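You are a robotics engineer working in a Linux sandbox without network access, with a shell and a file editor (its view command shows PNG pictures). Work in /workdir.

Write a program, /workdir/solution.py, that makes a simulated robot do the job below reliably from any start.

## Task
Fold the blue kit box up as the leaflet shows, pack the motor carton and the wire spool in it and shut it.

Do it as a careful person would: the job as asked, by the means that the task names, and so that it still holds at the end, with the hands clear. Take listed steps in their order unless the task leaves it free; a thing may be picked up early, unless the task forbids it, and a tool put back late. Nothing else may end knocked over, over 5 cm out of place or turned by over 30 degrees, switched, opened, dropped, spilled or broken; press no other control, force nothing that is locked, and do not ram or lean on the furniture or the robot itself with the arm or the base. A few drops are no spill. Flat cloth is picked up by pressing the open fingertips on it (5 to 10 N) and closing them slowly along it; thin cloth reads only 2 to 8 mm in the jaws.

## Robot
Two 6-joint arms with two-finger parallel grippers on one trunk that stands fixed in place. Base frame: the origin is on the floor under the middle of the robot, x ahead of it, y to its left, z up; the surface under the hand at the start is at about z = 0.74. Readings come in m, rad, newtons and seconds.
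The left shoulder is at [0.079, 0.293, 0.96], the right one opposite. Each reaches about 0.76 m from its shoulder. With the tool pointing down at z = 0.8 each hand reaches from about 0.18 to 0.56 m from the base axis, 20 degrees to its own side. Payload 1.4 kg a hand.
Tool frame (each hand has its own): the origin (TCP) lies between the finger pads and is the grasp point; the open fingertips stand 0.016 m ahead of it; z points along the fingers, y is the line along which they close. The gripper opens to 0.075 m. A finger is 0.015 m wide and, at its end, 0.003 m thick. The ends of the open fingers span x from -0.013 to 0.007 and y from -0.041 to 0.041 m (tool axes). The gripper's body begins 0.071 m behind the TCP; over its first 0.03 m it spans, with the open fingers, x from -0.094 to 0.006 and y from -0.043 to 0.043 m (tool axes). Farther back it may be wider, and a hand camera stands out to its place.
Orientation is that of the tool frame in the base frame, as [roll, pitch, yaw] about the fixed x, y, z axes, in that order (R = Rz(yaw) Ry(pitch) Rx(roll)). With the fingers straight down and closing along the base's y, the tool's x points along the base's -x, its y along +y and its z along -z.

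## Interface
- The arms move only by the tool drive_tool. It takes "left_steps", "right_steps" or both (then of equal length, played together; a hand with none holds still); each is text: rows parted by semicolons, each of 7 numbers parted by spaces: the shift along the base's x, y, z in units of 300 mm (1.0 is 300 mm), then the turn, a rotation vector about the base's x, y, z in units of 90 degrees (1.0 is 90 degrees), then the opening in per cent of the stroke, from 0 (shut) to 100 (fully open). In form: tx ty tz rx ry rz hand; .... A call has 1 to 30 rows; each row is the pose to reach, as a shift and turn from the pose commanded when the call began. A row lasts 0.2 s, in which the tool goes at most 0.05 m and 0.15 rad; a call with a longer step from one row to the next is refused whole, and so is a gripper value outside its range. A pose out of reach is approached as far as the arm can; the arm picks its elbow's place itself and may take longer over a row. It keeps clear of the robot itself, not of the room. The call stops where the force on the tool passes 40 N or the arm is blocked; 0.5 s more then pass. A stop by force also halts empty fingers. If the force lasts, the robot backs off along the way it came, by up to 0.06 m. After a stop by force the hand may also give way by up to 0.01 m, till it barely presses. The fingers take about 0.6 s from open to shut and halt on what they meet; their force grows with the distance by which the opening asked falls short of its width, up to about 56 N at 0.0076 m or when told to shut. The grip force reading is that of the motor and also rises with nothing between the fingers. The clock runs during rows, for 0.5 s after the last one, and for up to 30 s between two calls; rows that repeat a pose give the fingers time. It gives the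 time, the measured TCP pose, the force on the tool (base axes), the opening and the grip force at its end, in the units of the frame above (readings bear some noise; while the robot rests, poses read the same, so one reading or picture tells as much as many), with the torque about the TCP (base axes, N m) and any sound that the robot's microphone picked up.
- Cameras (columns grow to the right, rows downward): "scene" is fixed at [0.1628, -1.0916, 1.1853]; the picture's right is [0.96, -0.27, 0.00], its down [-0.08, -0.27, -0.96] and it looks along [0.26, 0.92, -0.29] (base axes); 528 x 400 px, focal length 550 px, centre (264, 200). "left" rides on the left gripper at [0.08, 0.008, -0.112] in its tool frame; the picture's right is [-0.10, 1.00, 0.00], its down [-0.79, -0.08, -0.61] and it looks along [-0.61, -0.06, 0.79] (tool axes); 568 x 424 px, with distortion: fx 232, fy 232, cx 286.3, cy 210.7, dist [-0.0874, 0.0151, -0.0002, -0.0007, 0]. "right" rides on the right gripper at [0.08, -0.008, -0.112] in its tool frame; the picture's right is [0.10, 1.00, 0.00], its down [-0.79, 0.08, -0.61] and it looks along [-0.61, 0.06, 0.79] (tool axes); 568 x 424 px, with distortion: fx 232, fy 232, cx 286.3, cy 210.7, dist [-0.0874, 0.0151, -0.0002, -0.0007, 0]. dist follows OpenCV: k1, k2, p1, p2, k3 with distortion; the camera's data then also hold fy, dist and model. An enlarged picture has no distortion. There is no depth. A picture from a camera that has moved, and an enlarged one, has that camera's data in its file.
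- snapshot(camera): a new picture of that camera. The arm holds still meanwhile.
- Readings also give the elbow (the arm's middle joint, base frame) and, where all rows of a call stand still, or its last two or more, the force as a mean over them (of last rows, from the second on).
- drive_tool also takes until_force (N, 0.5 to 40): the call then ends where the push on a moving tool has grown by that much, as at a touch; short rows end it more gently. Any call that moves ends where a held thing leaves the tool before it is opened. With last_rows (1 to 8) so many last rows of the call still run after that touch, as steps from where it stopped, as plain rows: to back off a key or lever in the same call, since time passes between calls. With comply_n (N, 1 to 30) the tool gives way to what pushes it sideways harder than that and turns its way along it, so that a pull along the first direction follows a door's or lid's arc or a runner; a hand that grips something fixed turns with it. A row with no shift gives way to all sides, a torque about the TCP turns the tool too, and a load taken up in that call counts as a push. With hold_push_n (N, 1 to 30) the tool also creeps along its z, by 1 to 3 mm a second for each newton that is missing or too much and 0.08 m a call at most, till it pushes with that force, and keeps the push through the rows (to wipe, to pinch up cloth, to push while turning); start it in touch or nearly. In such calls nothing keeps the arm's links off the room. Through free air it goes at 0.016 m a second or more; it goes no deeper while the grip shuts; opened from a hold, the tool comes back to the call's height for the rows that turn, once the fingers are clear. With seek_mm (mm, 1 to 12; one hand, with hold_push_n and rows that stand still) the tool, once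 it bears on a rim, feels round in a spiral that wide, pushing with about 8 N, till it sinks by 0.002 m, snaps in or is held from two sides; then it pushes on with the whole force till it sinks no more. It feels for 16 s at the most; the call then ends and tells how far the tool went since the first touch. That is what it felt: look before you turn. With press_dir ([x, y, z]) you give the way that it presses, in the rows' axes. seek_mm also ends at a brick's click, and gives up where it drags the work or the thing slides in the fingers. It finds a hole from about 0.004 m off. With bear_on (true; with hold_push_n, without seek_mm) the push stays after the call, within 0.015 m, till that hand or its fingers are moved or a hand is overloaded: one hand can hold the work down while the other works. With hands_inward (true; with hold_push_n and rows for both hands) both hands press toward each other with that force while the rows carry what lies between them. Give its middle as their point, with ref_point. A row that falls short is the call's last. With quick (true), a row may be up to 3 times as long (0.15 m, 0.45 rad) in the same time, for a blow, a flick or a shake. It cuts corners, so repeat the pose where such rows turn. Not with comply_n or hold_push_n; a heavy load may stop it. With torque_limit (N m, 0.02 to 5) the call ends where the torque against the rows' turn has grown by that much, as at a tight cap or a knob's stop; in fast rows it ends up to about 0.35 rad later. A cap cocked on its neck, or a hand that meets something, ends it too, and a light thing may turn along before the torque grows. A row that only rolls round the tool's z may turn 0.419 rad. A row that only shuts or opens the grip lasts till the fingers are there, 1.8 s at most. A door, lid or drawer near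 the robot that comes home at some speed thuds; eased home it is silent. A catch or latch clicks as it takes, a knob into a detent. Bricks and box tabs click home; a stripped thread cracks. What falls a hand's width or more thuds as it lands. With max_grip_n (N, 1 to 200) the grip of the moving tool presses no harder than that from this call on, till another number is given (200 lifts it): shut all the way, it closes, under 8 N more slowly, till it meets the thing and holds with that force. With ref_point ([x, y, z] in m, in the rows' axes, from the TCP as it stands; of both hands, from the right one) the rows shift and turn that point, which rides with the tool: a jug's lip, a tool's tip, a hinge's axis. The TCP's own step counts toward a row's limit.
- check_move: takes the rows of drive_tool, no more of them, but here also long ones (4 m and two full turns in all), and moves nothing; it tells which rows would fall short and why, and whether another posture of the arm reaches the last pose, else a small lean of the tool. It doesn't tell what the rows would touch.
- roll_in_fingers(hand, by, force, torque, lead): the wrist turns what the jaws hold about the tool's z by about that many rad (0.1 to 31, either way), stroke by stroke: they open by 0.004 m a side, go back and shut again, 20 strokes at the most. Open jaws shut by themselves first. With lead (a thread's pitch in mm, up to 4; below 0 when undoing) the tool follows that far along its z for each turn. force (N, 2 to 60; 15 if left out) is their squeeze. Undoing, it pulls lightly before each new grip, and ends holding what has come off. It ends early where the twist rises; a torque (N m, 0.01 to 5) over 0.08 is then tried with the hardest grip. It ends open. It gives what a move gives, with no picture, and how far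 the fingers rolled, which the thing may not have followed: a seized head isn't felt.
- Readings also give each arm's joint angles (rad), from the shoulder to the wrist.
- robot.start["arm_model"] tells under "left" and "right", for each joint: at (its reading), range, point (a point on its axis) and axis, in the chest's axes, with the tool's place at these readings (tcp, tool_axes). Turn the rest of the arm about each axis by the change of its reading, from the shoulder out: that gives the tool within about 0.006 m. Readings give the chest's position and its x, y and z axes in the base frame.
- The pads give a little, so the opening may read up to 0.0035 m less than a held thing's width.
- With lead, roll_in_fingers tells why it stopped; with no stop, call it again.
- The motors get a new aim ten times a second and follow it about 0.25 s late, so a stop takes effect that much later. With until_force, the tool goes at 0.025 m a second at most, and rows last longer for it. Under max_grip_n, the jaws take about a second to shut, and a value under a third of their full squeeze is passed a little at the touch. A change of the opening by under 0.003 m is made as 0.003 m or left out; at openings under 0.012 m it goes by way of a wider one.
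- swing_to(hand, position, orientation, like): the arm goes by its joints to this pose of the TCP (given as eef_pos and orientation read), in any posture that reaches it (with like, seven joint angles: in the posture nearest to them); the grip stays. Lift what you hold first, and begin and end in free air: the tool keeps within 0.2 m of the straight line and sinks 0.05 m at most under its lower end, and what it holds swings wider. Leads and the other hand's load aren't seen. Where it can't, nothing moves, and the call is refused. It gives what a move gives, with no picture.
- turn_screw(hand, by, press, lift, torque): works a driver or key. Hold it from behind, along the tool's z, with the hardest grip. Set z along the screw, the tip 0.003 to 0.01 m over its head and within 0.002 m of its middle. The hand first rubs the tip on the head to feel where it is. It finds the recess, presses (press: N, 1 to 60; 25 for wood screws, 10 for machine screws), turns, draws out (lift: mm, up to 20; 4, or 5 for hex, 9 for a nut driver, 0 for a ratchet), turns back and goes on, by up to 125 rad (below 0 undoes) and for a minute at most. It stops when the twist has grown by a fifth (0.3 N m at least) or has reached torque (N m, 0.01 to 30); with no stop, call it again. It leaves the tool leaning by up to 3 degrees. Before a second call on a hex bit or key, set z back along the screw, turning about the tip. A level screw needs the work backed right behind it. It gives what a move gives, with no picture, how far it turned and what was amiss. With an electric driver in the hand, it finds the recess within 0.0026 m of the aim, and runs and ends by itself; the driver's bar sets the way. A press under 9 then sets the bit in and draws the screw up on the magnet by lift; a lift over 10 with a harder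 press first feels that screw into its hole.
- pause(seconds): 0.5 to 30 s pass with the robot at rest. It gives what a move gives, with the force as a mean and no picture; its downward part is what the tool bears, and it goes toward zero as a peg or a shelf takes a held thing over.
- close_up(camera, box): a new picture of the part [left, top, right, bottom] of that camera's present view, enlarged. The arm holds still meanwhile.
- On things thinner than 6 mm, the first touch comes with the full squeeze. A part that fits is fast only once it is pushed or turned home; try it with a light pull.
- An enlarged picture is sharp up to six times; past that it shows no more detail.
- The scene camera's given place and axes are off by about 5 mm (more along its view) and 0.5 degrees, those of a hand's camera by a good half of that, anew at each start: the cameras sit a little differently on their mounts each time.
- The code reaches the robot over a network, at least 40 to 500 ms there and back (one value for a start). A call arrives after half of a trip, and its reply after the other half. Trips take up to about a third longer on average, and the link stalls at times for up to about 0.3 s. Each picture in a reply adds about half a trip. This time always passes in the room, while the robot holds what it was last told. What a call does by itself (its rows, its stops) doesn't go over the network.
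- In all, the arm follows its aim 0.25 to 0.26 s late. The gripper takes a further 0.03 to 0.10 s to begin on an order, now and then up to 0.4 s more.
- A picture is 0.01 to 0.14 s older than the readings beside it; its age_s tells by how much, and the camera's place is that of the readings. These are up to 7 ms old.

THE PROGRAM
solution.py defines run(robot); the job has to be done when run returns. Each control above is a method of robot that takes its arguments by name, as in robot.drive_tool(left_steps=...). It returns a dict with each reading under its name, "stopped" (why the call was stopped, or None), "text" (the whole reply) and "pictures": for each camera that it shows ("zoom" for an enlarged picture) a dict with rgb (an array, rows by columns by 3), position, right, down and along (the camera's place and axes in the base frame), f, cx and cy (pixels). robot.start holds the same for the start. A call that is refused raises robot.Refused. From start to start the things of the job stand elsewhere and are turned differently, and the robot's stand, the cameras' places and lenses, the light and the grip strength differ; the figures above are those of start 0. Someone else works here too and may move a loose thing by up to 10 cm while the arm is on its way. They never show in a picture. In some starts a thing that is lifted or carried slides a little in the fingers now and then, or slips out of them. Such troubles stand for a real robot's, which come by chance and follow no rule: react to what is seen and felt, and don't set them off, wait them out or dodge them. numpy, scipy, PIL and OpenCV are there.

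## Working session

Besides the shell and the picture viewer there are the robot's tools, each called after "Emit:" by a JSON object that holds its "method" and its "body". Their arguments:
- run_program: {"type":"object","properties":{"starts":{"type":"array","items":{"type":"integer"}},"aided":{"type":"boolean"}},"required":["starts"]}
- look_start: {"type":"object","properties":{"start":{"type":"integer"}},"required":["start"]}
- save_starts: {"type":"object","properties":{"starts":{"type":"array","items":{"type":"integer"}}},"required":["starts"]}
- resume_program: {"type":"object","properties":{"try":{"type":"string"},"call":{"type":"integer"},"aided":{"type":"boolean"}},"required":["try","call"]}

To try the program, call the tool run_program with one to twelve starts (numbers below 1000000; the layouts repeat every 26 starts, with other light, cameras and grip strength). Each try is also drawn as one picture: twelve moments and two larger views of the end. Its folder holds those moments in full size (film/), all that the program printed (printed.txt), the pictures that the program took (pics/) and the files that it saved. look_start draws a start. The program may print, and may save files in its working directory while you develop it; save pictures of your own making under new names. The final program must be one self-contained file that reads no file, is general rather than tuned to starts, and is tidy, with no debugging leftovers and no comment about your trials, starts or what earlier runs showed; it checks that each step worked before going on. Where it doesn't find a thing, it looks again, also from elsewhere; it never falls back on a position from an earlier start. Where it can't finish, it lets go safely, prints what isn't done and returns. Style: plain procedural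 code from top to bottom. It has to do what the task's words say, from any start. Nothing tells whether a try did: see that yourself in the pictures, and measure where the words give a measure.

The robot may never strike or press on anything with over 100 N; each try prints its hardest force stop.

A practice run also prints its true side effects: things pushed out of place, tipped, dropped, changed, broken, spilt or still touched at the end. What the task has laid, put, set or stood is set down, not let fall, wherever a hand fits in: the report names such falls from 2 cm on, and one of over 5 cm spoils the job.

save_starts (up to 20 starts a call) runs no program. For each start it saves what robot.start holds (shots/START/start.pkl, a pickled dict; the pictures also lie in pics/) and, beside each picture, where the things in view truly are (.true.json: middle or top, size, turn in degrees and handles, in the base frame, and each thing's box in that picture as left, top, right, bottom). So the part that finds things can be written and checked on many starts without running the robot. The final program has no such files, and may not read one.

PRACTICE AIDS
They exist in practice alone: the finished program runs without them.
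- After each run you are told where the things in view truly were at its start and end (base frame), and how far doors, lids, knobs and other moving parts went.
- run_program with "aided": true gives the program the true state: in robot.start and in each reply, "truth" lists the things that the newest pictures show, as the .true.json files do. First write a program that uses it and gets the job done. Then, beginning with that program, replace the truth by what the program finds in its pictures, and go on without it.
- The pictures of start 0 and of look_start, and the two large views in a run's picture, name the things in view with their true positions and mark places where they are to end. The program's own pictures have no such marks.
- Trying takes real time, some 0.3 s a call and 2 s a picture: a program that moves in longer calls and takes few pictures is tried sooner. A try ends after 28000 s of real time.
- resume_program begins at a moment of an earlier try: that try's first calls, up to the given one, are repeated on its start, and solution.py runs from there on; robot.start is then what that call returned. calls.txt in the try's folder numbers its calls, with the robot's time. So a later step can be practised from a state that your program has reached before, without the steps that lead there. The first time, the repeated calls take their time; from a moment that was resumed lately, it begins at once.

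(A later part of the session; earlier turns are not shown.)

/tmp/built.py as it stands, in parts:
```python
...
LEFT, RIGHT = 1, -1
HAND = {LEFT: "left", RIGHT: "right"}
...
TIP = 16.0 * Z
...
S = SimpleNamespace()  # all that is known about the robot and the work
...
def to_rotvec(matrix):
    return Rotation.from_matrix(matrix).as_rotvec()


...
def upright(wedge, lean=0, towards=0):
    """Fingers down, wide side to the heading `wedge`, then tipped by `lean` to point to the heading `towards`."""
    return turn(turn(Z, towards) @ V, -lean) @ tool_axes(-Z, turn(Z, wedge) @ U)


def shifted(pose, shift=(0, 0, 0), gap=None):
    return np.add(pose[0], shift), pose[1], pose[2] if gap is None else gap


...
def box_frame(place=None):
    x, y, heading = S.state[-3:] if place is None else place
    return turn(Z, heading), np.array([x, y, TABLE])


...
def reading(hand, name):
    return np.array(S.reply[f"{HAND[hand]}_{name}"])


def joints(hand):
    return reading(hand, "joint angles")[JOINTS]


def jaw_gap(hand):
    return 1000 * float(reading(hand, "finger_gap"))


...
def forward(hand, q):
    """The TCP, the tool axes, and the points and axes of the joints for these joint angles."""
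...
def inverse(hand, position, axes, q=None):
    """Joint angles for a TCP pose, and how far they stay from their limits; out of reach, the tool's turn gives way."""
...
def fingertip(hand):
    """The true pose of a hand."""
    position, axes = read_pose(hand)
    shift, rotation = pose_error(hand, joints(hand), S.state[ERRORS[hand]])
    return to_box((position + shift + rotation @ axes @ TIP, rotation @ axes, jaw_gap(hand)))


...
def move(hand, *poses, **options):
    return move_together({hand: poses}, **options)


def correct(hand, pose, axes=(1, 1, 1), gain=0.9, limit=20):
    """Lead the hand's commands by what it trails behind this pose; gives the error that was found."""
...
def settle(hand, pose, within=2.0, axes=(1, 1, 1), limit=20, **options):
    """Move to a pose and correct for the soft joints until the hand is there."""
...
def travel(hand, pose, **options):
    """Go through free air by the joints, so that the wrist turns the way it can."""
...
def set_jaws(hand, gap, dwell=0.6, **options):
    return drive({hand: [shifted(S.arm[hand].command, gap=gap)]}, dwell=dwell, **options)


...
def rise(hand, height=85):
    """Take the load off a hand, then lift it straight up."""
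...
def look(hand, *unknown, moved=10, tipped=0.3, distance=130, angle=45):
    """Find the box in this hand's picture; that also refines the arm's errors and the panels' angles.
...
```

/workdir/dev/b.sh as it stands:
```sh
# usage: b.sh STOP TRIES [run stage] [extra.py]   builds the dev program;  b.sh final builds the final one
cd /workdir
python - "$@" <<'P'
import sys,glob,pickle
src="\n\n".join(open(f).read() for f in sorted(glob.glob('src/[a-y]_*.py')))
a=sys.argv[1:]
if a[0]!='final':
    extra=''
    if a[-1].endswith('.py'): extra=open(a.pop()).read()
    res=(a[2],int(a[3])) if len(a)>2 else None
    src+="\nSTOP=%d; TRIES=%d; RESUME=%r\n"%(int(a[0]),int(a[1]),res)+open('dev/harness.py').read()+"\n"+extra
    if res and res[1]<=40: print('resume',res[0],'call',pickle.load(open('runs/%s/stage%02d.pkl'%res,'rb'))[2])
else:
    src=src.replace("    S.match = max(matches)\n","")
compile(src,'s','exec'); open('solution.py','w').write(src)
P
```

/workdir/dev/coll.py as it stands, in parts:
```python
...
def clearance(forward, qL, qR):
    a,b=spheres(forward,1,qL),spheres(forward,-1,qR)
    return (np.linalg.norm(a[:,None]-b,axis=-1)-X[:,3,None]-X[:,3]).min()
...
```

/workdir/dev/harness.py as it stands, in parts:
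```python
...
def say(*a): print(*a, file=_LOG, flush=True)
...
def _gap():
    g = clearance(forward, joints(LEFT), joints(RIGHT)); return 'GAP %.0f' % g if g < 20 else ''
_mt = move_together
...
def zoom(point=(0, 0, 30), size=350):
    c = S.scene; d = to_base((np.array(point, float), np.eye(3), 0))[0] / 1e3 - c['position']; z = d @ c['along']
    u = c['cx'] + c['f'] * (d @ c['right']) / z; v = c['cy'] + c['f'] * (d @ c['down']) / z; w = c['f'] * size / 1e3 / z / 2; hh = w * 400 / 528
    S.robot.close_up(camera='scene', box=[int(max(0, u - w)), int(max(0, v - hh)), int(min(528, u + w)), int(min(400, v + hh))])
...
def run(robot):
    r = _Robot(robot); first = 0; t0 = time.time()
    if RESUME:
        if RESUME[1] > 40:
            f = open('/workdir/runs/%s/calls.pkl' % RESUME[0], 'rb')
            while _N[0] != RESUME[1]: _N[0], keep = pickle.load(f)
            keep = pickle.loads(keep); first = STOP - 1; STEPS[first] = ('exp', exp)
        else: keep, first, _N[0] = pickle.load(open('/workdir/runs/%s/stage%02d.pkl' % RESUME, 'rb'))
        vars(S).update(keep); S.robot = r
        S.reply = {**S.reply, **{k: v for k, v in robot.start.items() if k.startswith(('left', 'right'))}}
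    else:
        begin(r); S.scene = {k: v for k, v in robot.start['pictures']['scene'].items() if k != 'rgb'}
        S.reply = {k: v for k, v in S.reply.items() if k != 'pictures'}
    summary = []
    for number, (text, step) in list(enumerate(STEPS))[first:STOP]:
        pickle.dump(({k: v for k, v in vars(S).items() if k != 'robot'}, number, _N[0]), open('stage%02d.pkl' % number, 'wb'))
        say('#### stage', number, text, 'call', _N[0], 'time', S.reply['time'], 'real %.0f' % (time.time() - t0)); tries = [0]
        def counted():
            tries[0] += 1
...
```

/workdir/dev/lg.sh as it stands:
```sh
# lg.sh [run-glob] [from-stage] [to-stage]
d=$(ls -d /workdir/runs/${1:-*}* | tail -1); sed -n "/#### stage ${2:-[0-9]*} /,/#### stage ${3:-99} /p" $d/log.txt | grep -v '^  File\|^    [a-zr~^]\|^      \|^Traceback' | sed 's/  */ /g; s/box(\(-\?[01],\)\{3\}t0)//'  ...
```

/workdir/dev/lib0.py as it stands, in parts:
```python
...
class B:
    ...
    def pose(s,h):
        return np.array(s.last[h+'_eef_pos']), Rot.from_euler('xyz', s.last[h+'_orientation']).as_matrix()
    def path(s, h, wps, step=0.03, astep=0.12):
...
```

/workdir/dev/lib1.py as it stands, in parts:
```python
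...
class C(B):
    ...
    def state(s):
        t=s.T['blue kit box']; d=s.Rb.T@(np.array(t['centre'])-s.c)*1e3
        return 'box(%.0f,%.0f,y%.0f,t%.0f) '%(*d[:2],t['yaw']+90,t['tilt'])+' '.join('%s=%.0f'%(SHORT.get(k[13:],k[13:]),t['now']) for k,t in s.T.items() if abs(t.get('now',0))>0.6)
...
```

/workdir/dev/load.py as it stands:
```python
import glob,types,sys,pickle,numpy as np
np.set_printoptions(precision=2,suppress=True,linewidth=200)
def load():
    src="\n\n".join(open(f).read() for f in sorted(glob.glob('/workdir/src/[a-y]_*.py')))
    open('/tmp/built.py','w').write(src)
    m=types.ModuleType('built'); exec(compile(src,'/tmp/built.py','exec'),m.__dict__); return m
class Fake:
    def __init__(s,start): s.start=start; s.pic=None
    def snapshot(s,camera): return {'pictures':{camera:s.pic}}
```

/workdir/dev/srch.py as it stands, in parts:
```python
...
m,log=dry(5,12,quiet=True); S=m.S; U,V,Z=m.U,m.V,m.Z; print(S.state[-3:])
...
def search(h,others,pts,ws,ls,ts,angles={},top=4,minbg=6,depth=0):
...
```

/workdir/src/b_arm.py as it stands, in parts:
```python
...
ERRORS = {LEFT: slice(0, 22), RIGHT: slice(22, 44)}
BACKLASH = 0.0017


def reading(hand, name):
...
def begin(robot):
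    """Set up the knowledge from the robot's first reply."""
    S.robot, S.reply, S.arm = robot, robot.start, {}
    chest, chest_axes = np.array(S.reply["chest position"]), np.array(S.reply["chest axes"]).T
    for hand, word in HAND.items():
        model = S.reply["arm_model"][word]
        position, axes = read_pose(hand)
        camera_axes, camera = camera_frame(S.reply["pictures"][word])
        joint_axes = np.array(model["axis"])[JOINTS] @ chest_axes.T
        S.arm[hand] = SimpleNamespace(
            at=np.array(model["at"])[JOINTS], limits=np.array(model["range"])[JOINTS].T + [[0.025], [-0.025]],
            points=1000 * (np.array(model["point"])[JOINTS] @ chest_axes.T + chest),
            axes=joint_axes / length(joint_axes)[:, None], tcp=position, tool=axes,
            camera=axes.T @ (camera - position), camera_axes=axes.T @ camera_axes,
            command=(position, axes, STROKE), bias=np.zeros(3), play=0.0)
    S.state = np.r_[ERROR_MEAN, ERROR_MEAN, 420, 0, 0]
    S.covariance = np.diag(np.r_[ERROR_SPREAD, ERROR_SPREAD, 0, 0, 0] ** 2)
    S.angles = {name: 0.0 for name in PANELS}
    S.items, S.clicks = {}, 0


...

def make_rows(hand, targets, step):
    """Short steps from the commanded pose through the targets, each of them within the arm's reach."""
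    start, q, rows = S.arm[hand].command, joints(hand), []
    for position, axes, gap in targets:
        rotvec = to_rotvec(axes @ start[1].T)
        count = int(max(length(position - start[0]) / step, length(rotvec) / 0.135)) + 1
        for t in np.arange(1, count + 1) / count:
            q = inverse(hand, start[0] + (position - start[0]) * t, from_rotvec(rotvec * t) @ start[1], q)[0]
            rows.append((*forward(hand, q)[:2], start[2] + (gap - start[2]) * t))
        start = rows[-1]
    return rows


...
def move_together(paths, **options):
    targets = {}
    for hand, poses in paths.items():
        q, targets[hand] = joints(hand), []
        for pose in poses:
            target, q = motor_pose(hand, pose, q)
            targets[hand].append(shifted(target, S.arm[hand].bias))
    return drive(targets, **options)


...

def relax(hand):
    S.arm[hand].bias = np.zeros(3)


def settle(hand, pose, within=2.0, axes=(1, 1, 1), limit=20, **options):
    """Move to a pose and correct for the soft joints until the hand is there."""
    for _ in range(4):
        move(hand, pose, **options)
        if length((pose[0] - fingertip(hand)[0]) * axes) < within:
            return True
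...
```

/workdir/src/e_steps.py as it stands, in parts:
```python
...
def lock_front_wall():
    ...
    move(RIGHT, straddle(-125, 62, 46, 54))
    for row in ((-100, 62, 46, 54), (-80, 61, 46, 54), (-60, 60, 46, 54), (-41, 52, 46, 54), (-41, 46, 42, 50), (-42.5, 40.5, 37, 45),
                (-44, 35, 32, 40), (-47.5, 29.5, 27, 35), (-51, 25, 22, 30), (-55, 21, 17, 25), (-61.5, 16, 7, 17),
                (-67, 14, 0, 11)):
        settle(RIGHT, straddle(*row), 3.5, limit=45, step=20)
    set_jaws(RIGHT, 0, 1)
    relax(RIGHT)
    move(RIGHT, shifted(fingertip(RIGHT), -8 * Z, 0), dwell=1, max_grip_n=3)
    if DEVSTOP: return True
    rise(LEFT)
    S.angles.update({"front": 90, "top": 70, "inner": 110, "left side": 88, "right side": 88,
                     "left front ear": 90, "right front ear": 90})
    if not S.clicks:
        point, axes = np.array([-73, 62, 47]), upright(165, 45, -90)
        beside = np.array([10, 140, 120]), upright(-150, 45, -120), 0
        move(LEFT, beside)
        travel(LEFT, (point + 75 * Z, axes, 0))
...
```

```bash
cd /workdir; sh dev/lg.sh 070; cat runs/070_start14/printed.txt; ls dev/*.py | wc -l; cat dev/dry.py | head -60
```

```text
#### stage 12 fold the front wall up call 252 time 431.0 real 0
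 253 l travel 82 69 106 > 82 67 107  
LOOK 254 l 417/0.90 ok [410.4 -20.2 87.6] err [-1.1 -0.7 -0.7] feL 94/90 fr 9/9 beR -7/-4 cpu0.6
 255 l travel 55 0 78 > 51 -1 79  
 256 l 55 0 12 > 54 -1 11 F1,4,3 g0  
 257 l 55 0 -5 > 51 -4 5 b1,1,0 F1,1,2 g0  
 258 l 55 0 -17 > 50 -5 3 b6,6,0 F0,0,6 g0  
 259 l 55 0 -30 > 50 -4 3 b11,11,0 F1,0,9 g0  
 260 r travel -87 62 106 > -87 62 109  
LOOK 261 r 323/0.84 ok [411.3 -20.4 87.6] err [-0.2 0.2 -0.7] sR 88/85 cpu0.2
 262 r travel -193 10 80 > -194 9 83  
 263 r -180 10 40 > -183 8 43 F-1,0,2 g45  
 264 r -174 10 20 > -175 8 23 F-1,-1,1 g45  
 265 r -174 10 26 > -174 8 26 F1,-1,-1 g45  
 266 r -131 10 25 > -134 8 27 F-1,1,3 g45  fr=11 
 267 r -131 10 25 > -133 8 25 b2,2,0 F-3,0,1 g45  
 268 r -131 10 25 > -133 8 24 b5,3,0 F-3,-0,2 g45  fr=10 
 269 r -131 10 25 > -133 8 24 b7,5,0 F-5,-0,-2 g45  
 270 r -138 10 9 > -133 10 15 F0,-0,2 g2  top=10 in=10 
 271 r -50 10 64 > -67 14 63 F-5,0,-0 g2 box(1,1,-1,t1) fr=91 
 272 r -123 10 25 > -118 14 30 F-1,1,4 g2  top=13 fr=22 in=65 
 273 l 51 -5 85 > 50 -0 83 F-0,-1,-2 g0 box(2,1,1,t0) 
 274 l travel 317 95 150 > 312 93 148 box(3,1,1,t0) top=11 
 275 r -114 10 -1 > -110 7 28 F1,3,8 g2 box(3,2,3,t0) feL=106 sL=92 fr=26 in=113 
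 276 r -63 10 49 > -62 9 50 F-2,1,0 g2 box(37,-2,1,t2) feL=91 top=5 sL=87 fr=48 in=88 
 277 r -103 10 51 > -99 10 51 F4,-3,-1 g2 box(8,0,1,t2) top=2 fr=42 in=71 
 278 r -99 10 51 > -100 10 51 F-0,0,-1 g2 box(7,0,1,t2) 
 279 r jaws 24 > 24.1 box(7,0,1,t0) fr=35 in=65
 280 r -70 42 106 > -71 42 106 F1,-2,-1 g24 box(7,0,1,t0) 
 281 r travel -87 62 106 > -85 63 106 box(7,0,1,t0) 
LOOK 282 r 408/0.88 ok [412. -12.4 88.2] err [ 0.5 1.2 -0. ] fr 35/35 in 63/64 cpu0.7
#### stage 13 roll the front wall over and lock it call 282 time 487.5 real 44
 283 l travel 83 69 106 > 82 68 107  
LOOK 284 l 389/0.82 ok [411.1 -13.5 88.1] err [-0.4 0. -0.1] feL 96/91 beR -7/-4 cpu0.2
 285 l travel 55 0 78 > 52 2 77  
 286 l 55 0 12 > 53 1 13 F1,2,1 g0  
 287 l 55 0 -5 > 52 -4 4 b3,-1,0 F0,1,2 g0  
 288 l 55 0 -17 > 50 -5 3 b6,4,0 F0,1,5 g0  
 289 l 55 0 -30 > 50 -5 3 b11,9,0 F1,1,9 g0  
 290 r travel -87 63 106 > -88 63 108  
LOOK 291 r 315/0.82 ok [411.9 -12.4 88.2] err [ 0.4 1.2 -0. ] cpu0.2
 292 r travel -149 -35 101 > -148 -33 103  
 293 r -144 -35 43 > -146 -37 47 F-0,1,2 g54  
 294 r -119 -35 43 > -120 -35 45 F-0,2,1 g54  fr=44 in=68 
 295 r -99 -35 42 > -99 -35 45 F-1,-5,-1 g54  fr=57 in=78 
 296 r -79 -35 41 > -81 -35 44 F-1,1,2 g54  fr=70 in=80 
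 297 r -79 -35 41 > -79 -35 43 b2,0,-3 F-2,1,2 g54  top=4 in=83 
 298 r -60 -35 33 > -63 -36 39 b2,0,-3 F-3,1,2 g54  fr=77 in=88 
 299 r -60 -35 33 > -61 -36 34 b5,1,-9 F-4,2,2 g54  in=92 
 300 r -60 -35 29 > -61 -38 27 b5,1,-9 F-3,3,2 g48  top=7 fr=79 in=104 
 301 r -60 -35 29 > -60 -38 27 b6,4,-7 F-3,-2,2 g48  
 302 r -60 -35 27 > -60 -38 25 b6,4,-7 F-3,-1,2 g44  fr=81 in=110 feR=89 
 303 r -61 -35 24 > -60 -37 23 b6,4,-7 F-3,-3,2 g40  fr=83 in=116 sR=86 
 ! 304 stopped in row 1 (right hand): the held thing left the tool; the commanded pose is now the measured one
 305 r -63 -35 22 > -62 -38 22 b6,4,-7 F0,-1,-0 g34  feL=89 top=9 fr=86 in=122 CUT 
 306 r -65 -35 19 > -62 -38 19 b6,4,-7 F-3,2,4 g29  fr=88 in=130 sR=88 
 307 r -65 -35 19 > -62 -38 20 b3,6,-7 F-1,-4,3 g29  
 308 r -65 -35 19 > -63 -38 19 b1,9,-7 F-1,-3,3 g29  
 309 r -65 -35 19 > -63 -38 19 b-1,12,-7 F-0,-4,2 g29  
 310 r -67 -35 17 > -65 -37 18 b-1,12,-7 F-1,0,2 g23  sL=89 fr=90 in=137 
 ! 311 stopped in row 2 (right hand): the held thing left the tool; the commanded pose is now the measured one
 312 r -70 -35 15 > -68 -38 17 b-1,12,-7 F0,0,-1 g16 box(-0,-2,1,t0) top=29 in=132 CUT 
 313 r -70 -35 15 > -67 -37 16 b-3,15,-9 F2,-6,5 g16 box(-0,-2,1,t0) 
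 314 r -70 -35 15 > -67 -37 16 b-6,17,-10 F3,-4,4 g16 box(-0,-2,1,t0) 
 315 r -70 -35 15 > -68 -36 16 b-9,18,-11 F1,-4,5 g16 box(-0,-2,1,t0) 
 316 r -72 -35 14 > -70 -36 15 b-9,18,-11 F-3,4,4 g12 box(-0,-2,1,t0) top=42 in=127 sR=90 
 317 r jaws 0 > 8.5 box(-0,-2,1,t0) top=55 in=124
 318 r -73 -37 7 > -72 -38 15 F-0,2,3 g10 box(-0,-2,1,t0) in=121 
#### end 14 call 318 time 533.4 real 80
end 14 calls 318 retries []
75
"""kinematic dry run: python dev/dry.py first last [start]  -> reach and arm gap margins"""
import sys,pickle,inspect as I; sys.path.insert(0,'dev')
from load import *
from coll import *
def dry(first,last,start=14,patch=None,quiet=False,off=(0,0,0),gaplim=30,reachlim=0.1):
    m=load(); S=m.S; m.begin(Fake(pickle.load(open('shots/%d/start.pkl'%start,'rb'))))
    Q={h:m.joints(h) for h in (1,-1)}; log=[]; cur=[0]
    m.joints=lambda h:Q[h]; m.read_pose=lambda h:m.forward(h,Q[h])[:2]
    def jaw(h):
        f=[x.function for x in I.stack()[1:3]]
        return 9 if f[0] in('take_box','move_box') else m.ITEMS['carton' if h==1 else 'spool'].width if f[0]=='holds_item' else 2 if f[0]=='holds_card' else S.arm[h].command[2]
    m.jaw_gap=jaw
    def drive(targets,step=30,dwell=0,**o):
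        rows={h:m.make_rows(h,p,step) for h,p in targets.items()}; gap=low=999; rch=min(m.inverse(h,*p[:2],m.inverse(h,*rows[h][-1][:2],Q[h])[0] if p is ps[-1] else None)[1] for h,ps in targets.items() for p in ps); which=9
        for i in range(max(map(len,rows.values()))):
            for h,r in rows.items():
                row=r[min(i,len(r)-1)]; Q[h],mg=m.inverse(h,row[0],row[1],Q[h]); S.arm[h].command=row
                low=min(low,body_gap(m.forward,h,Q[h]))
                if mg<rch+0.001 or mg<0.001: rch=min(mg,rch); which=int(np.minimum(Q[h]-S.arm[h].limits[0],S.arm[h].limits[1]-Q[h]).argmin())
            gap=min(gap,clearance(m.forward,Q[1],Q[-1]))
        st=[x for x in I.stack() if x.filename=='/tmp/built.py'][::-1]
        log.append((cur[0],'>'.join('%s:%d'%(x.function,x.lineno) if n==len([y for y in st if y.function=='<lambda>']) else x.function for n,x in enumerate(st) if x.function not in('<lambda>','move','move_together')),''.join(m.HAND[h][0] for h in rows),gap,rch,which,low)); return True
    m.drive=drive
    def look(h,*u,**o):
        if cur[0]==5 and S.angles['right side']==0: pass
        return True
    m.look=look; m.find_item=lambda h,n,near,*a:np.r_[near[:2],20]
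    S.state[-3:]=np.add(m.LENGTHWISE,off); S.items={n:np.r_[i.aside,20] for n,i in m.ITEMS.items()}
    pr=m.press
    def press(h,p,a,d):
        pr(h,p,a,0); S.clicks+=cur[0]>=13 and p[2]>40
    m.press=press
    if patch: patch(m)
    for n,(t,step) in enumerate(m.STEPS[:last]):
        cur[0]=n
        if n<5: continue
        if n==5: m.park(1); m.park(-1)
        if not step() and not quiet and n>=first: print(n,'returned False')
    out=[l for l in log if l[0]>=first and (l[3]<gaplim or l[4]<reachlim or l[6]<25)]
    if not quiet:
        for l in out: print('%d %s %s'%l[:3],'GAP %.0f'%l[3] if l[3]<gaplim else '','REACH %.2f j%d'%l[4:6] if l[4]<reachlim else '','BODY %.0f'%l[6] if l[6]<25 else '')
    return m,log
if __name__=='__main__': dry(*map(int,sys.argv[1:]))
```

View /workdir/runs/070_start14/film.png

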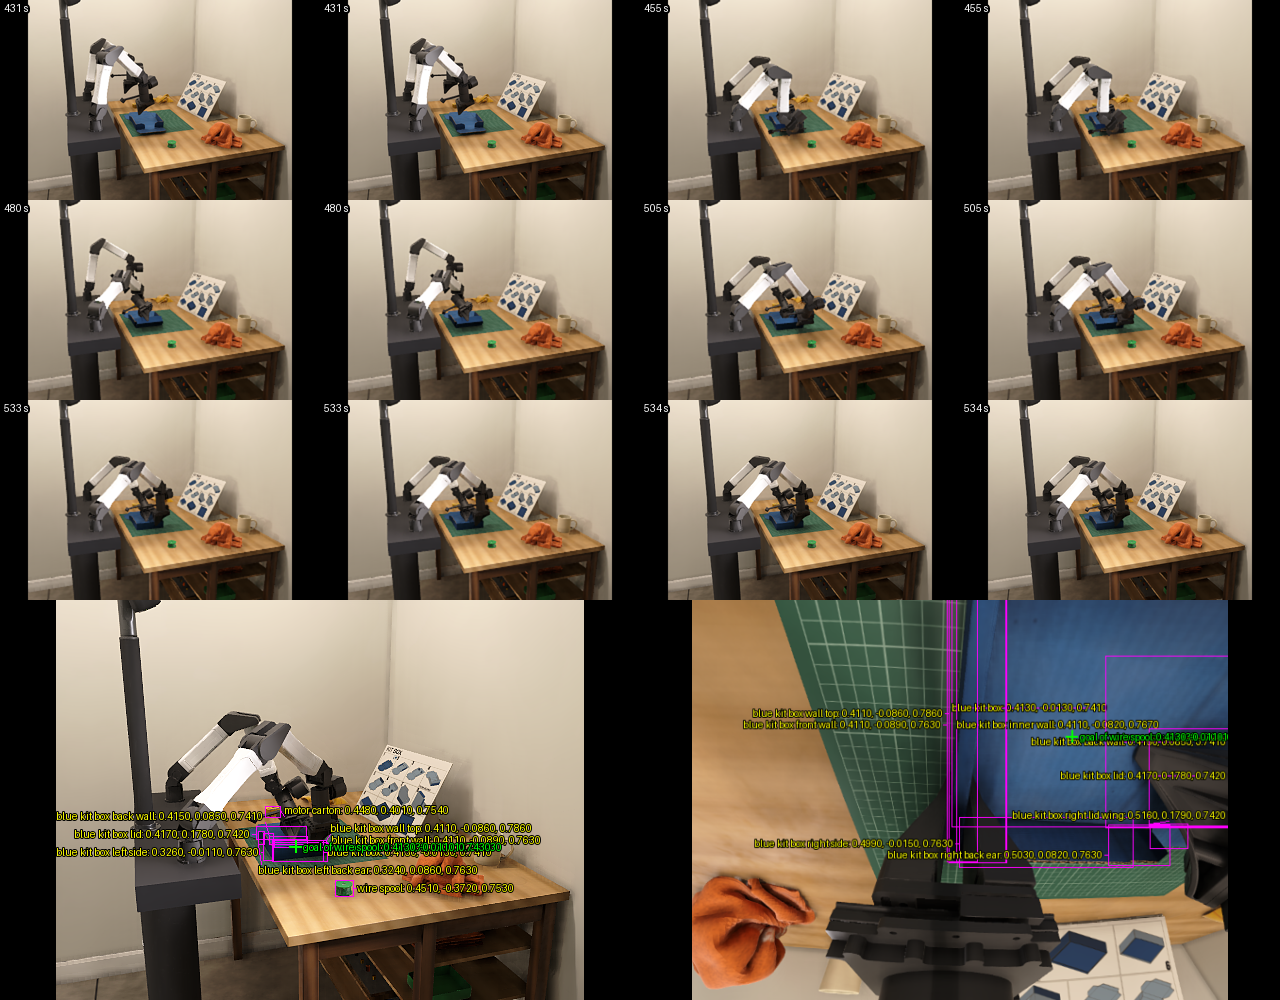

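```bash
cd /workdir; cat dev/srch.py; cat dev/coll.py | head -60; cat dev/load.py
```

```text
import sys,itertools; sys.path.insert(0,'dev')
from dry import *
m,log=dry(5,12,quiet=True); S=m.S; U,V,Z=m.U,m.V,m.Z; print(S.state[-3:])
q=lambda h,p:m.motor_pose(h,p)[1]
def search(h,others,pts,ws,ls,ts,angles={},top=4,minbg=6,depth=0):
  path=[spheres(m.forward,-h,q(-h,p)) for p in others]
  for pt in pts:
    res=[]
    for w,l,t in itertools.product(ws,ls,ts):
      p=(np.array(pt,float),m.upright(w,l,t),0); tp,qq=m.motor_pose(h,p); b=spheres(m.forward,h,qq)
      r=m.inverse(h,*tp[:2])[1]
      if r<0.15: continue
      g=min((np.linalg.norm(a[:,None]-b,axis=-1)-X[:,3,None]-X[:,3]).min() for a in path)
      bg=box_gap(m,p,angles)[0]
      if bg>minbg: res.append((round(g),w,l,t,round(r,2),round(bg)))
    print(pt,sorted(res)[::-1][:top])
if __name__=='__main__':
  pa=lambda f,i:m.on_panel("inner", i/2, 10, 14, -V, 25, 0, others={"front": f, "top": i/2})
  search(1,[m.shifted(pa(a,10),a/8*U) for a in (70,98)],[(55,0,3)],(-90,-120,-60,180),(30,40,50),(180,-160,160))
  def straddle(u, z, lean, gap,v=-35):
    axes = m.upright(-90, lean, 0)
    return np.array([u, v, z]) - gap / 2 * axes[:, 1], axes, gap
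  search(1,[straddle(-67,14,0,11),straddle(-41,52,46,54),straddle(-51,25,22,30)],[(55,0,3)],(-90,-120,-60,180),(30,40,50),(180,-160,160))
  for v in (-35,-50):
    search(1,[straddle(-67,14,0,11,v)],[(-73,62,47),(-73,48,47)],(180,-150,-120,-90,-60,150),(20,30,40,50),(-150,-120,-90,-60),minbg=-20,top=6)
import pickle, numpy as np
K, X = pickle.load(open('/workdir/dev/spheres.pkl','rb'))
def spheres(forward, h, q):
    tcp,R,pts,ax=forward(h,q)
    def fr(o,a,b):
        a=a/np.linalg.norm(a); b=b-a*(a@b); b/=np.linalg.norm(b); return np.c_[a,b,np.cross(a,b),o]
    F=np.array([np.c_[R,tcp], fr(pts[4],ax[5],ax[4]), fr(pts[3],ax[4],ax[3]), fr(pts[2],pts[3]-pts[2],ax[2])])
    return np.einsum('kij,kj->ki',F[K],np.c_[X[:,:3],np.ones(len(X))])
def clearance(forward, qL, qR):
    a,b=spheres(forward,1,qL),spheres(forward,-1,qR)
    return (np.linalg.norm(a[:,None]-b,axis=-1)-X[:,3,None]-X[:,3]).min()
from scipy.spatial import ConvexHull
_H={}
def box_gap(m, pose, angles, skip=('base',)):
    """least distance (about) between a hand and the panels, and which panel"""
    g=round(pose[2])
    if g not in _H: _H[g]=[ConvexHull(h).equations for h in m.hand_hulls(g)]
    names=list(m.PANELS); num=np.r_[m.RIM_SAMPLES[:,0].astype(int),m.FACE_SAMPLES[:,0]]
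    flat=np.r_[np.c_[m.RIM_SAMPLES[:,2:4],m.RIM_SAMPLES[:,1]*1.5],np.insert(m.FACE_SAMPLES[:,1:],2,0,1)]
    keep=~np.isin(num,[names.index(s) for s in skip]); num=num[keep]
    P=m.folded_points({**m.S.angles,**angles},num,flat[keep])[0]; keep=P[:,2]>6; P=P[keep]; num=num[keep]
    P=(P-pose[0])@pose[1]+m.TIP
    d=np.min([(P@E[:,:3].T+E[:,3]).max(1) for E in _H[g]],0)
    return d.min(), names[num[d.argmin()]]
def body_gap(forward,h,q):
    s=spheres(forward,h,q)[:24]; a,b=s[:,0]-168,s[:,2]-868
    return (np.hypot(np.maximum(a,0),np.maximum(b,0))+np.minimum(np.maximum(a,b),0)-X[:24,3]).min()
import glob,types,sys,pickle,numpy as np
np.set_printoptions(precision=2,suppress=True,linewidth=200)
def load():
    src="\n\n".join(open(f).read() for f in sorted(glob.glob('/workdir/src/[a-y]_*.py')))
    open('/tmp/built.py','w').write(src)
    m=types.ModuleType('built'); exec(compile(src,'/tmp/built.py','exec'),m.__dict__); return m
class Fake:
    def __init__(s,start): s.start=start; s.pic=None
    def snapshot(s,camera): return {'pictures':{camera:s.pic}}
```

```bash
cd /workdir; sed -i 's/^    if DEVSTOP: return True$/    if globals().get("DEVSTOP"): return True/' src/e_steps.py; cat > /tmp/s1.py <<'E'
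import sys; sys.path.insert(0,'dev')
from srch import *
def straddle(u, z, lean, gap,v=-35):
    axes = m.upright(-90, lean, 0)
    return np.array([u, v, z]) - gap / 2 * axes[:, 1], axes, gap
for l in (15,20,25,30,35,45):
    print(l,end=' '); search(1,[straddle(-67,14,0,9,-38)],[(-70,72,50)],(180,-165,-150,-135,-120,165,150,135),(l,),(-150,-135,-120,-105,-90,-75,-60),minbg=-20,top=4)
E
python /tmp/s1.py
```

```text
[405. -20.  88.]
15 (-70, 72, 50) [(20, 135, 15, -105, np.float64(0.75), 3), (13, 135, 15, -90, np.float64(0.72), 3), (13, 135, 15, -120, np.float64(0.73), 4), (10, 150, 15, -105, np.float64(0.78), 4)]
20 (-70, 72, 50) [(24, 135, 20, -90, np.float64(0.79), 3), (20, 135, 20, -105, np.float64(0.76), 3), (16, 150, 20, -90, np.float64(0.77), 3), (15, -165, 20, -120, np.float64(0.93), 4)]
25 (-70, 72, 50) [(23, 135, 25, -105, np.float64(0.77), 3), (21, 150, 25, -90, np.float64(0.85), 3), (21, 135, 25, -90, np.float64(0.8), 2), (21, -135, 25, -105, np.float64(0.96), 3)]
30 (-70, 72, 50) [(33, -165, 30, -135, np.float64(1.25), 4), (28, 135, 30, -105, np.float64(0.77), 2), (27, 150, 30, -90, np.float64(0.93), 2), (26, 180, 30, -150, np.float64(1.21), 4)]
35 (-70, 72, 50) [(34, 135, 35, -105, np.float64(0.77), 2), (33, 180, 35, -150, np.float64(1.09), 4), (33, -165, 35, -120, np.float64(1.21), 3), (32, 135, 35, -75, np.float64(0.74), 1)]
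45 (-70, 72, 50) [(48, 135, 45, -105, np.float64(0.75), 1), (47, 135, 45, -75, np.float64(0.73), 0), (46, 135, 45, -90, np.float64(0.78), 1), (44, -150, 45, -90, np.float64(0.81), 3)]
```

```bash
cd /workdir; cat > dev/x2.py <<'E'
def exp():
    rise(LEFT)
    S.angles.update({"front": 90, "top": 55, "inner": 125, "left side": 89, "right side": 89,
                     "left front ear": 90, "right front ear": 90})
    point, axes = np.array([-68, 70, 50]), upright(150, 30, -90)
    beside = np.array([10, 140, 120]), upright(-150, 40, -120), 0
    move(LEFT, beside)
    travel(LEFT, (point + (0, 40, 60), axes, 0))
    look(LEFT, tipped=1)
    settle(LEFT, (point + 7 * Z, axes, 0), 1.5)
    set_jaws(RIGHT, 0, 0.4, max_grip_n=1)
    for depth in (0, 10, 20, 30, 40, 50, 60, 70):
        move(LEFT, (point - depth * Z, axes, 0), step=8, dwell=0.4)
        correct(LEFT, (point, axes, 0), (1, 1, 0), 0.7)
        say('R', fingertip(RIGHT)[0], jaw_gap(RIGHT), reading(RIGHT, 'grasp_force'), S.clicks)
        if S.clicks: break
    zoom((-70, 20, 30), 250)
    return True
E
sh dev/b.sh 14 1 070_start14 318 dev/x2.py
```

```text
(no output)
```

Emit:
{"method": "resume_program", "body": {"try": "070_start14", "call": 318, "aided": true}}

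```text
start 14: the program ran to its end; ended at 563 s after 18 calls; force stops 0; side effects: kit box front is still touched; kit box inner is still touched; picture: runs/071_start14/film.png
truly, at the start (base frame, m): blue kit box middle [0.386, -0.01, 0.741], turned -99.0 degrees; motor carton middle [0.458, 0.267, 0.754], turned 42.0 degrees; blue kit box inside top [0.388, -0.01, 0.743], turned -99.0 degrees; wire spool middle [0.478, -0.206, 0.753], turned -111.0 degrees; blue kit box left front ear middle [0.304, 0.112, 0.741], turned to -0.0 degrees (shut 90.0, open 0.0); blue kit box left side middle [0.403, 0.097, 0.741], turned to 0.0 degrees (shut 90.0, open 0.0); blue kit box left back ear middle [0.499, 0.081, 0.741], turned to 0.0 degrees (shut 90.0, open 0.0); blue kit box front wall middle [0.289, 0.005, 0.741], turned to -0.0 degrees (shut 90.0, open 0.0); blue kit box wall top middle [0.264, 0.009, 0.741], turned to -0.0 degrees (shut 90.0, open 0.0); blue kit box inner wall middle [0.24, 0.013, 0.741], turned to -0.0 degrees (shut 90.0, open 0.0); blue kit box back wall middle [0.483, -0.026, 0.741], turned to -0.0 degrees (shut 90.0, open 0.0); blue kit box left lid wing middle [0.593, 0.056, 0.741], turned to 0.0 degrees (shut 90.0, open 0.0); blue kit box right front ear middle [0.27, -0.101, 0.741], turned to -0.0 degrees (shut 90.0, open 0.0); blue kit box right side middle [0.369, -0.117, 0.741], turned to 0.0 degrees (shut 90.0, open 0.0); blue kit box lid middle [0.575, -0.04, 0.741], turned to 0.0 degrees (shut 90.0, open 0.0); blue kit box right back ear middle [0.465, -0.132, 0.741], turned to 0.0 degrees (shut 90.0, open 0.0)
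truly, at the end (base frame, m): blue kit box middle [0.417, -0.01, 0.742], turned -4.0 degrees; motor carton middle [0.448, 0.401, 0.754], turned 13.0 degrees; blue kit box inside top [0.417, -0.008, 0.743], turned -4.0 degrees; wire spool middle [0.451, -0.372, 0.753], turned -133.0 degrees; blue kit box inner wall middle [0.412, -0.08, 0.767], turned to 119.5 degrees (shut 90.0, open 0.0); blue kit box front wall middle [0.412, -0.086, 0.763], turned to 90.6 degrees (shut 90.0, open 0.0); blue kit box wall top middle [0.412, -0.083, 0.786], turned to 58.7 degrees (shut 90.0, open 0.0); blue kit box left side middle [0.331, -0.004, 0.763], turned to 90.0 degrees (shut 90.0, open 0.0); blue kit box right side middle [0.503, -0.016, 0.763], turned to 89.9 degrees (shut 90.0, open 0.0); blue kit box back wall middle [0.423, 0.088, 0.742], turned to -0.3 degrees (shut 90.0, open 0.0); blue kit box right back ear middle [0.511, 0.082, 0.763], turned to -3.8 degrees (shut 90.0, open 0.0); blue kit box left back ear middle [0.333, 0.093, 0.763], turned to -10.2 degrees (shut 90.0, open 0.0); blue kit box lid middle [0.43, 0.181, 0.742], turned to 0.1 degrees (shut 90.0, open 0.0); blue kit box right lid wing middle [0.528, 0.177, 0.742], turned to 0.5 degrees (shut 90.0, open 0.0); blue kit box left lid wing middle [0.332, 0.19, 0.742], turned to 1.1 degrees (shut 90.0, open 0.0); blue kit box lid flap middle [0.435, 0.269, 0.742], turned to 0.1 degrees (shut 90.0, open 0.0)
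truly, parts that move: blue kit box left front ear turns from 90 (shut) to 0 (open) degrees: -0 at the start, -0 to 105.7 on the way, 90 at the end; blue kit box left side turns from 90 (shut) to 0 (open) degrees: 0 at the start, 0 to 92.2 on the way, 90 at the end; blue kit box left back ear turns from 90 (shut) to 0 (open) degrees: 0 at the start, -10.3 to 0 on the way, -10.2 at the end; blue kit box front wall turns from 90 (shut) to 0 (open) degrees: -0 at the start, -0 to 90.7 on the way, 90.6 at the end; blue kit box wall top turns from 90 (shut) to 0 (open) degrees: -0 at the start, -0 to 58.7 on the way, 58.7 at the end; blue kit box inner wall turns from 90 (shut) to 0 (open) degrees: -0 at the start, -0 to 137.3 on the way, 119.5 at the end; blue kit box back wall turns from 90 (shut) to 0 (open) degrees: -0 at the start, -0.7 to 1.3 on the way, -0.3 at the end; blue kit box left lid wing turns from 90 (shut) to 0 (open) degrees: 0 at the start, 0 to 1.2 on the way, 1.1 at the end
end 14 calls 336 retries []
```

```bash
cd /workdir; sh dev/lg.sh
```

```text
#### stage 13 exp call 318 time 533.4 real 0
 319 l 50 -8 85 > 53 -5 76 F-0,-0,-1 g0 box(-0,-2,1,t0) in=121 
 320 l 10 140 120 > 14 139 113 F1,-1,0 g0 box(-0,-2,1,t0) 
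 321 l travel -68 110 110 > -63 111 104 box(-0,-2,1,t0) 
LOOK 322 l 108/0.66 108/0.68 ok [413.9 -13.7 88.5] err [ 0.4 -1.1 -0.7] cpu0.4
 323 l -68 70 57 > -64 73 53 F3,2,1 g0  GAP -6
 324 l -68 70 57 > -70 69 57 b-4,-3,4 F-1,-2,-1 g0  GAP -1
 325 l -68 70 57 > -69 68 57 b-2,-2,4 F-1,-0,0 g0  GAP -2
 326 l -68 70 57 > -65 70 55 b-1,0,4 F-3,-2,-2 g0  GAP -4
 327 r jaws 0 > 9.9  
 328 l -68 70 50 > -67 69 54 b-4,1,6 F1,-0,0 g0  GAP -3
R [-69.8 -35.5 14.9] 9.9 5.5 0
 329 l -68 70 40 > -69 69 52 b-4,1,6 F2,1,2 g0  GAP 1
R [-69.8 -35.6 15.1] 9.799999999999999 5.7 0
 330 l -68 70 30 > -71 67 50 b-3,2,6 F2,-1,5 g0  GAP 2
R [-69.9 -35.4 14.7] 9.799999999999999 5.8 0
 331 l -68 70 20 > -71 66 49 b-1,5,6 F1,1,7 g0  top=56 GAP 2
R [-70.3 -35.7 14.7] 9.700000000000001 5.3 0
 332 l -68 70 10 > -72 65 48 b1,8,6 F2,3,10 g0  GAP 4
R [-70.3 -35.7 14.6] 9.6 5.2 0
 333 l -68 70 0 > -72 65 48 b4,11,6 F1,3,12 g0 box(1,0,1,t1) GAP 5
R [-70.5 -35.8 14.6] 9.5 4.6 0
 334 l -68 70 -10 > -72 65 47 b7,15,6 F1,4,14 g0 box(1,0,1,t1) in=120 top=58 GAP 7
R [-70.6 -35.9 14.5] 9.299999999999999 4.3 0
 335 l -68 70 -20 > -77 77 3 b9,17,5 F-2,2,5 g0 box(4,-3,-2,t0) 
R [-68.9 -37. 14.1] 9.799999999999999 5.1 0
#### end 14 call 336 time 562.9 real 23
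```

```bash
cd /workdir; cat > dev/fitk.py <<'E'
import sys; sys.path.insert(0,'dev')
from load import *
m=load(); S=m.S
rows={1:[],-1:[]}
for run in sys.argv[1:]:
    f=open(glob.glob('runs/%s*/calls.pkl'%run)[0],'rb')
    while True:
        try: n,k=pickle.load(f)
        except EOFError: break
        vars(S).update(pickle.loads(k))
        for h in (1,-1):
            q=m.joints(h); qc,mg=m.inverse(h,*S.arm[h].command[:2],q)
            p,R,pts,ax=m.forward(h,q); F=m.reading(h,'force'); T=m.reading(h,'wrist_torque')
            tau=np.cross(ax,(p-pts)/1e3)@F+ax@T
            if mg>0.03: rows[h].append(np.r_[qc-q,-tau])
for h in rows:
    a=np.array(rows[h])
    for j in range(6):
        x,y=a[:,j],a[:,6+j]; k,c=np.polyfit(x,y,1); print(h,j,'k %.1f c %.2f res %.2f'%(k,c,np.std(y-k*x-c)),'range %.2f %.2f'%(y.min(),y.max()))
E
python dev/fitk.py 069 070 071
```

```text
1 0 k 43.2 c 0.23 res 0.32 range -1.42 1.15
1 1 k 66.9 c 0.24 res 0.53 range -0.63 5.32
1 2 k 18.8 c 0.71 res 0.61 range -1.83 2.19
1 3 k 2.6 c 0.14 res 0.29 range -1.15 0.87
1 4 k 10.4 c 0.11 res 0.16 range -1.38 1.30
1 5 k 11.4 c -0.03 res 0.07 range -0.37 0.23
-1 0 k 66.1 c 0.01 res 0.41 range -1.12 4.25
-1 1 k 47.6 c 0.04 res 0.60 range -1.08 3.47
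-1 2 k 56.5 c -0.09 res 0.66 range -1.74 3.29
-1 3 k 9.1 c 0.04 res 0.45 range -1.57 1.48
-1 4 k 9.1 c -0.04 res 0.16 range -1.05 0.57
-1 5 k 7.2 c 0.00 res 0.07 range -0.23 0.36
```

```bash
cd /workdir; cat >> dev/fitk.py <<'E'
np.set_printoptions(precision=3)
a=np.array(rows[1]); print(a[-11:])
E
python dev/fitk.py 071 | tail -12
```

```text
-1 5 k 14.1 c 0.06 res 0.03 range -0.08 0.10
[[-0.003  0.011 -0.049  0.061 -0.014  0.006 -0.187  0.169  0.29   0.17   0.022  0.023]
 [-0.002  0.009 -0.053  0.063 -0.014  0.009 -0.284 -0.013  1.004  0.81   0.192  0.157]
 [-0.     0.007 -0.053  0.063 -0.014  0.009 -0.141  0.009  0.262  0.187  0.03   0.059]
 [-0.001  0.022 -0.059  0.061 -0.013  0.011  0.364  0.112 -0.052 -0.076 -0.149 -0.017]
 [-0.001  0.03  -0.048  0.047 -0.025  0.008  0.396  0.503 -0.368 -0.517 -0.314 -0.002]
 [-0.002  0.04  -0.041  0.045 -0.041  0.009  0.637  1.875  0.734 -0.138 -0.651  0.099]
 [-0.006  0.048 -0.031  0.041 -0.067  0.012 -0.266  2.841  1.296 -0.048 -0.661  0.135]
 [-0.008  0.057 -0.021  0.036 -0.093  0.017 -0.408  3.64   1.206 -0.361 -0.986  0.076]
 [-0.01   0.068 -0.018  0.039 -0.12   0.021 -0.765  4.9    2.194 -0.025 -1.22   0.214]
 [-0.014  0.08  -0.012  0.04  -0.146  0.027 -1.083  5.324  2.143 -0.153 -1.378  0.232]
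 [-0.015  0.025 -0.02   0.101 -0.062  0.025 -1.418  2.682  1.764  0.569 -0.184  0.079]]
```

```bash
cd /workdir; python - <<'E'
import re
p='src/b_arm.py'; s=open(p).read()
s=s.replace('''BACKLASH = 0.0017
''','''BACKLASH = 0.0017
GIVE = np.array([0.0125, 0.0135, 0.013, 0.11, 0.114, 0.1]) / 1000  # radians for each newton millimetre
''')
s=s.replace("bias=np.zeros(3), play=0.0)","bias=np.zeros(3), push=np.zeros(3), play=0.0)")
s=s.replace('''def make_rows(''','''def pushing(hand, target, q):
    """The TCP pose to command so that the soft joints give the fingertip its wanted push at the target."""
    if not S.arm[hand].push.any():
        return target
    position, axes, points, joint_axes = forward(hand, q)
    torques = np.cross(joint_axes, position + axes @ TIP - points) @ S.arm[hand].push
    return (*forward(hand, q + GIVE * torques)[:2], target[2])


def make_rows(''')
s=s.replace("targets[hand].append(shifted(target, S.arm[hand].bias))","targets[hand].append(shifted(pushing(hand, target, q), S.arm[hand].bias))")
s=s.replace('''def relax(hand):
    S.arm[hand].bias = np.zeros(3)
''','''def relax(hand):
    S.arm[hand].bias, S.arm[hand].push = np.zeros(3), np.zeros(3)


def push(hand, pose, force, **options):
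    """Bear with a force, in newtons along the box's axes, on what the fingertips meet at a pose."""
    S.arm[hand].push = box_frame()[0] @ force
    return move(hand, pose, **{"step": 12, **options})
''')
open(p,'w').write(s)
p='dev/harness.py'; s=open(p).read()
s=s.replace("g = clearance(forward, joints(LEFT), joints(RIGHT));","g = clearance(forward, *(joints(h) + S.state[ERRORS[h]][:6] for h in HAND));")
s=s.replace("        vars(S).update(keep); S.robot = r\n","        vars(S).update(keep); S.robot = r\n        for a in S.arm.values(): vars(a).setdefault('push', np.zeros(3))\n")
open(p,'w').write(s)
E
cat > dev/x2.py <<'E'
def exp():
    rise(LEFT)
    S.angles.update({"front": 90, "top": 55, "inner": 125, "left side": 89, "right side": 89,
                     "left front ear": 90, "right front ear": 90})
    point, axes = np.array([-67, 70, 50]), upright(150, 35, -90)
    beside = np.array([10, 140, 120]), upright(-150, 40, -120), 0
    move(LEFT, beside)
    travel(LEFT, (point + (0, 40, 60), axes, 0))
    look(LEFT, tipped=1)
    settle(LEFT, (point + 7 * Z, axes, 0), 1.5)
    set_jaws(RIGHT, 0, 0.4, max_grip_n=1)
    for f in (3, 8, 13, 18, 22, 26, 30):
        push(LEFT, (point, axes, 0), (0, 0, -f), dwell=0.4)
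        say('R', fingertip(RIGHT)[0], jaw_gap(RIGHT), reading(RIGHT, 'grasp_force'), S.clicks, np.degrees(to_rotvec(fingertip(LEFT)[1] @ axes.T)))
        if S.clicks: break
    zoom((-70, 20, 30), 250)
    return True
E
sh dev/b.sh 14 1 070_start14 318 dev/x2.py
```

```text
(no output)
```

Emit:
{"method": "resume_program", "body": {"try": "070_start14", "call": 318, "aided": true}}

```text
start 14: the program ran to its end; ended at 559 s after 15 calls; force stops 0; side effects: kit box front is still touched; kit box roll is still touched; kit box inner is still touched; picture: runs/072_start14/film.png
truly, at the start (base frame, m): blue kit box middle [0.386, -0.01, 0.741], turned -99.0 degrees; motor carton middle [0.458, 0.267, 0.754], turned 42.0 degrees; blue kit box inside top [0.388, -0.01, 0.743], turned -99.0 degrees; wire spool middle [0.478, -0.206, 0.753], turned -111.0 degrees; blue kit box left front ear middle [0.304, 0.112, 0.741], turned to -0.0 degrees (shut 90.0, open 0.0); blue kit box left side middle [0.403, 0.097, 0.741], turned to 0.0 degrees (shut 90.0, open 0.0); blue kit box left back ear middle [0.499, 0.081, 0.741], turned to 0.0 degrees (shut 90.0, open 0.0); blue kit box front wall middle [0.289, 0.005, 0.741], turned to -0.0 degrees (shut 90.0, open 0.0); blue kit box wall top middle [0.264, 0.009, 0.741], turned to -0.0 degrees (shut 90.0, open 0.0); blue kit box inner wall middle [0.24, 0.013, 0.741], turned to -0.0 degrees (shut 90.0, open 0.0); blue kit box back wall middle [0.483, -0.026, 0.741], turned to -0.0 degrees (shut 90.0, open 0.0); blue kit box left lid wing middle [0.593, 0.056, 0.741], turned to 0.0 degrees (shut 90.0, open 0.0); blue kit box right front ear middle [0.27, -0.101, 0.741], turned to -0.0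 degrees (shut 90.0, open 0.0); blue kit box right side middle [0.369, -0.117, 0.741], turned to 0.0 degrees (shut 90.0, open 0.0); blue kit box lid middle [0.575, -0.04, 0.741], turned to 0.0 degrees (shut 90.0, open 0.0); blue kit box right back ear middle [0.465, -0.132, 0.741], turned to 0.0 degrees (shut 90.0, open 0.0)
truly, at the end (base frame, m): blue kit box middle [0.412, -0.013, 0.743], turned -1.0 degrees; motor carton middle [0.448, 0.401, 0.754], turned 13.0 degrees; blue kit box inside top [0.413, -0.011, 0.744], turned -1.0 degrees; wire spool middle [0.451, -0.372, 0.753], turned -133.0 degrees; blue kit box inner wall middle [0.411, -0.084, 0.764], turned to 100.1 degrees (shut 90.0, open 0.0); blue kit box front wall middle [0.411, -0.09, 0.763], turned to 89.6 degrees (shut 90.0, open 0.0); blue kit box wall top middle [0.411, -0.087, 0.785], turned to 80.3 degrees (shut 90.0, open 0.0); blue kit box left side middle [0.326, -0.012, 0.764], turned to 89.8 degrees (shut 90.0, open 0.0); blue kit box right side middle [0.499, -0.015, 0.765], turned to 88.6 degrees (shut 90.0, open 0.0); blue kit box left back ear middle [0.324, 0.086, 0.766], turned to -10.2 degrees (shut 90.0, open 0.0); blue kit box back wall middle [0.415, 0.085, 0.744], turned to -1.0 degrees (shut 90.0, open 0.0); blue kit box right back ear middle [0.503, 0.082, 0.766], turned to -3.8 degrees (shut 90.0, open 0.0); blue kit box lid middle [0.417, 0.178, 0.744], turned to -0.3 degrees (shut 90.0, open 0.0); blue kit box right lid wing middle [0.515, 0.179, 0.744], turned to 0.5 degrees (shut 90.0, open 0.0); blue kit box lid flap middle [0.418, 0.267, 0.744], turned to 0.1 degrees (shut 90.0, open 0.0); orange t-shirt middle [0.738, -0.401, 0.772], its own corners (two of the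 hem, then the upper outer ends) [[0.659, -0.406, 0.741], [0.731, -0.397, 0.741], [0.787, -0.499, 0.741], [0.683, -0.324, 0.741]], the middle of its top edge [0.822, -0.423, 0.745], 20% lying open
truly, parts that move: blue kit box left front ear turns from 90 (shut) to 0 (open) degrees: -0 at the start, -0 to 90 on the way, 90 at the end; blue kit box left side turns from 90 (shut) to 0 (open) degrees: 0 at the start, 0 to 90 on the way, 89.8 at the end; blue kit box left back ear turns from 90 (shut) to 0 (open) degrees: 0 at the start, -10.3 to 0 on the way, -10.2 at the end; blue kit box front wall turns from 90 (shut) to 0 (open) degrees: -0 at the start, -0 to 90.6 on the way, 89.6 at the end; blue kit box wall top turns from 90 (shut) to 0 (open) degrees: -0 at the start, -0 to 80.3 on the way, 80.3 at the end; blue kit box inner wall turns from 90 (shut) to 0 (open) degrees: -0 at the start, -0 to 121.3 on the way, 100.1 at the end; blue kit box back wall turns from 90 (shut) to 0 (open) degrees: -0 at the start, -1 to -0 on the way, -1 at the end; blue kit box left lid wing turns from 90 (shut) to 0 (open) degrees: 0 at the start, 0 to 1.1 on the way, 1.1 at the end
end 14 calls 333 retries []
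```

```bash
cd /workdir; sh dev/lg.sh
```

```text
#### stage 13 exp call 318 time 533.4 real 0
 319 l 50 -8 85 > 53 -5 76 F-0,-0,-1 g0 box(-0,-2,1,t0) in=121 
 320 l 10 140 120 > 13 138 113 F2,-0,0 g0 box(-0,-2,1,t0) 
 321 l travel -67 110 110 > -64 109 105 box(-0,-2,1,t0) 
LOOK 322 l 114/0.64 56/0.32? ok [413.8 -13.6 88.5] err [ 0.3 -1.1 -0.8] in 125/121 cpu0.4
 323 l -67 70 57 > -63 72 53 F4,1,1 g0  GAP 4
 324 l -67 70 57 > -68 69 56 b-3,-2,3 F1,1,1 g0  GAP 8
 325 r jaws 0 > 9.9  
 326 l -67 70 50 > -68 71 52 b-3,-2,3 F-3,-1,5 g0  GAP 7
R [-69.7 -35.5 14.6] 9.799999999999999 5.2 0 [-0.6 1. -0.5]
 327 l -67 70 50 > -68 72 50 b-3,-2,3 F2,3,9 g0  top=57 GAP 8
R [-69.7 -35.6 14.6] 9.700000000000001 5.7 0 [-0.2 0.9 -0.7]
 328 l -67 70 50 > -68 72 49 b-3,-2,3 F1,2,15 g0  GAP 8
R [-69.9 -35.6 14.5] 9.6 4.8 0 [ 0. 0.7 -0.6]
 329 l -67 70 50 > -67 73 47 b-3,-2,3 F1,0,19 g0 box(1,0,1,t1) in=117 top=62 GAP 8
R [-69.9 -35.5 14.3] 9.299999999999999 3.7 0 [ 0.1 0.7 -0.6]
 330 l -67 70 50 > -66 73 45 b-3,-2,3 F2,1,23 g0 box(1,0,1,t1) in=108 top=72 GAP 8
R [-70.4 -35.7 14.1] 9.299999999999999 3.1 0 [ 0.4 0.4 -0.5]
 331 l -67 70 50 > -64 75 41 b-3,-2,3 F1,1,27 g0 box(1,0,1,t1) in=103 top=77 GAP 9
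R [-70.5 -35.8 14. ] 9.299999999999999 4.1 0 [ 1. -0.1 -0.4]
 ! 332 heard: click, click
 332 l -67 70 50 > -62 76 38 b-3,-2,3 F1,1,31 g0 box(1,1,1,t1) in=100 top=80 GAP 10
R [-70.6 -35.8 13.9] 9.5 3.9 2 [ 1.5 -0.1 -0.2]
#### end 14 call 333 time 558.6 real 23
```

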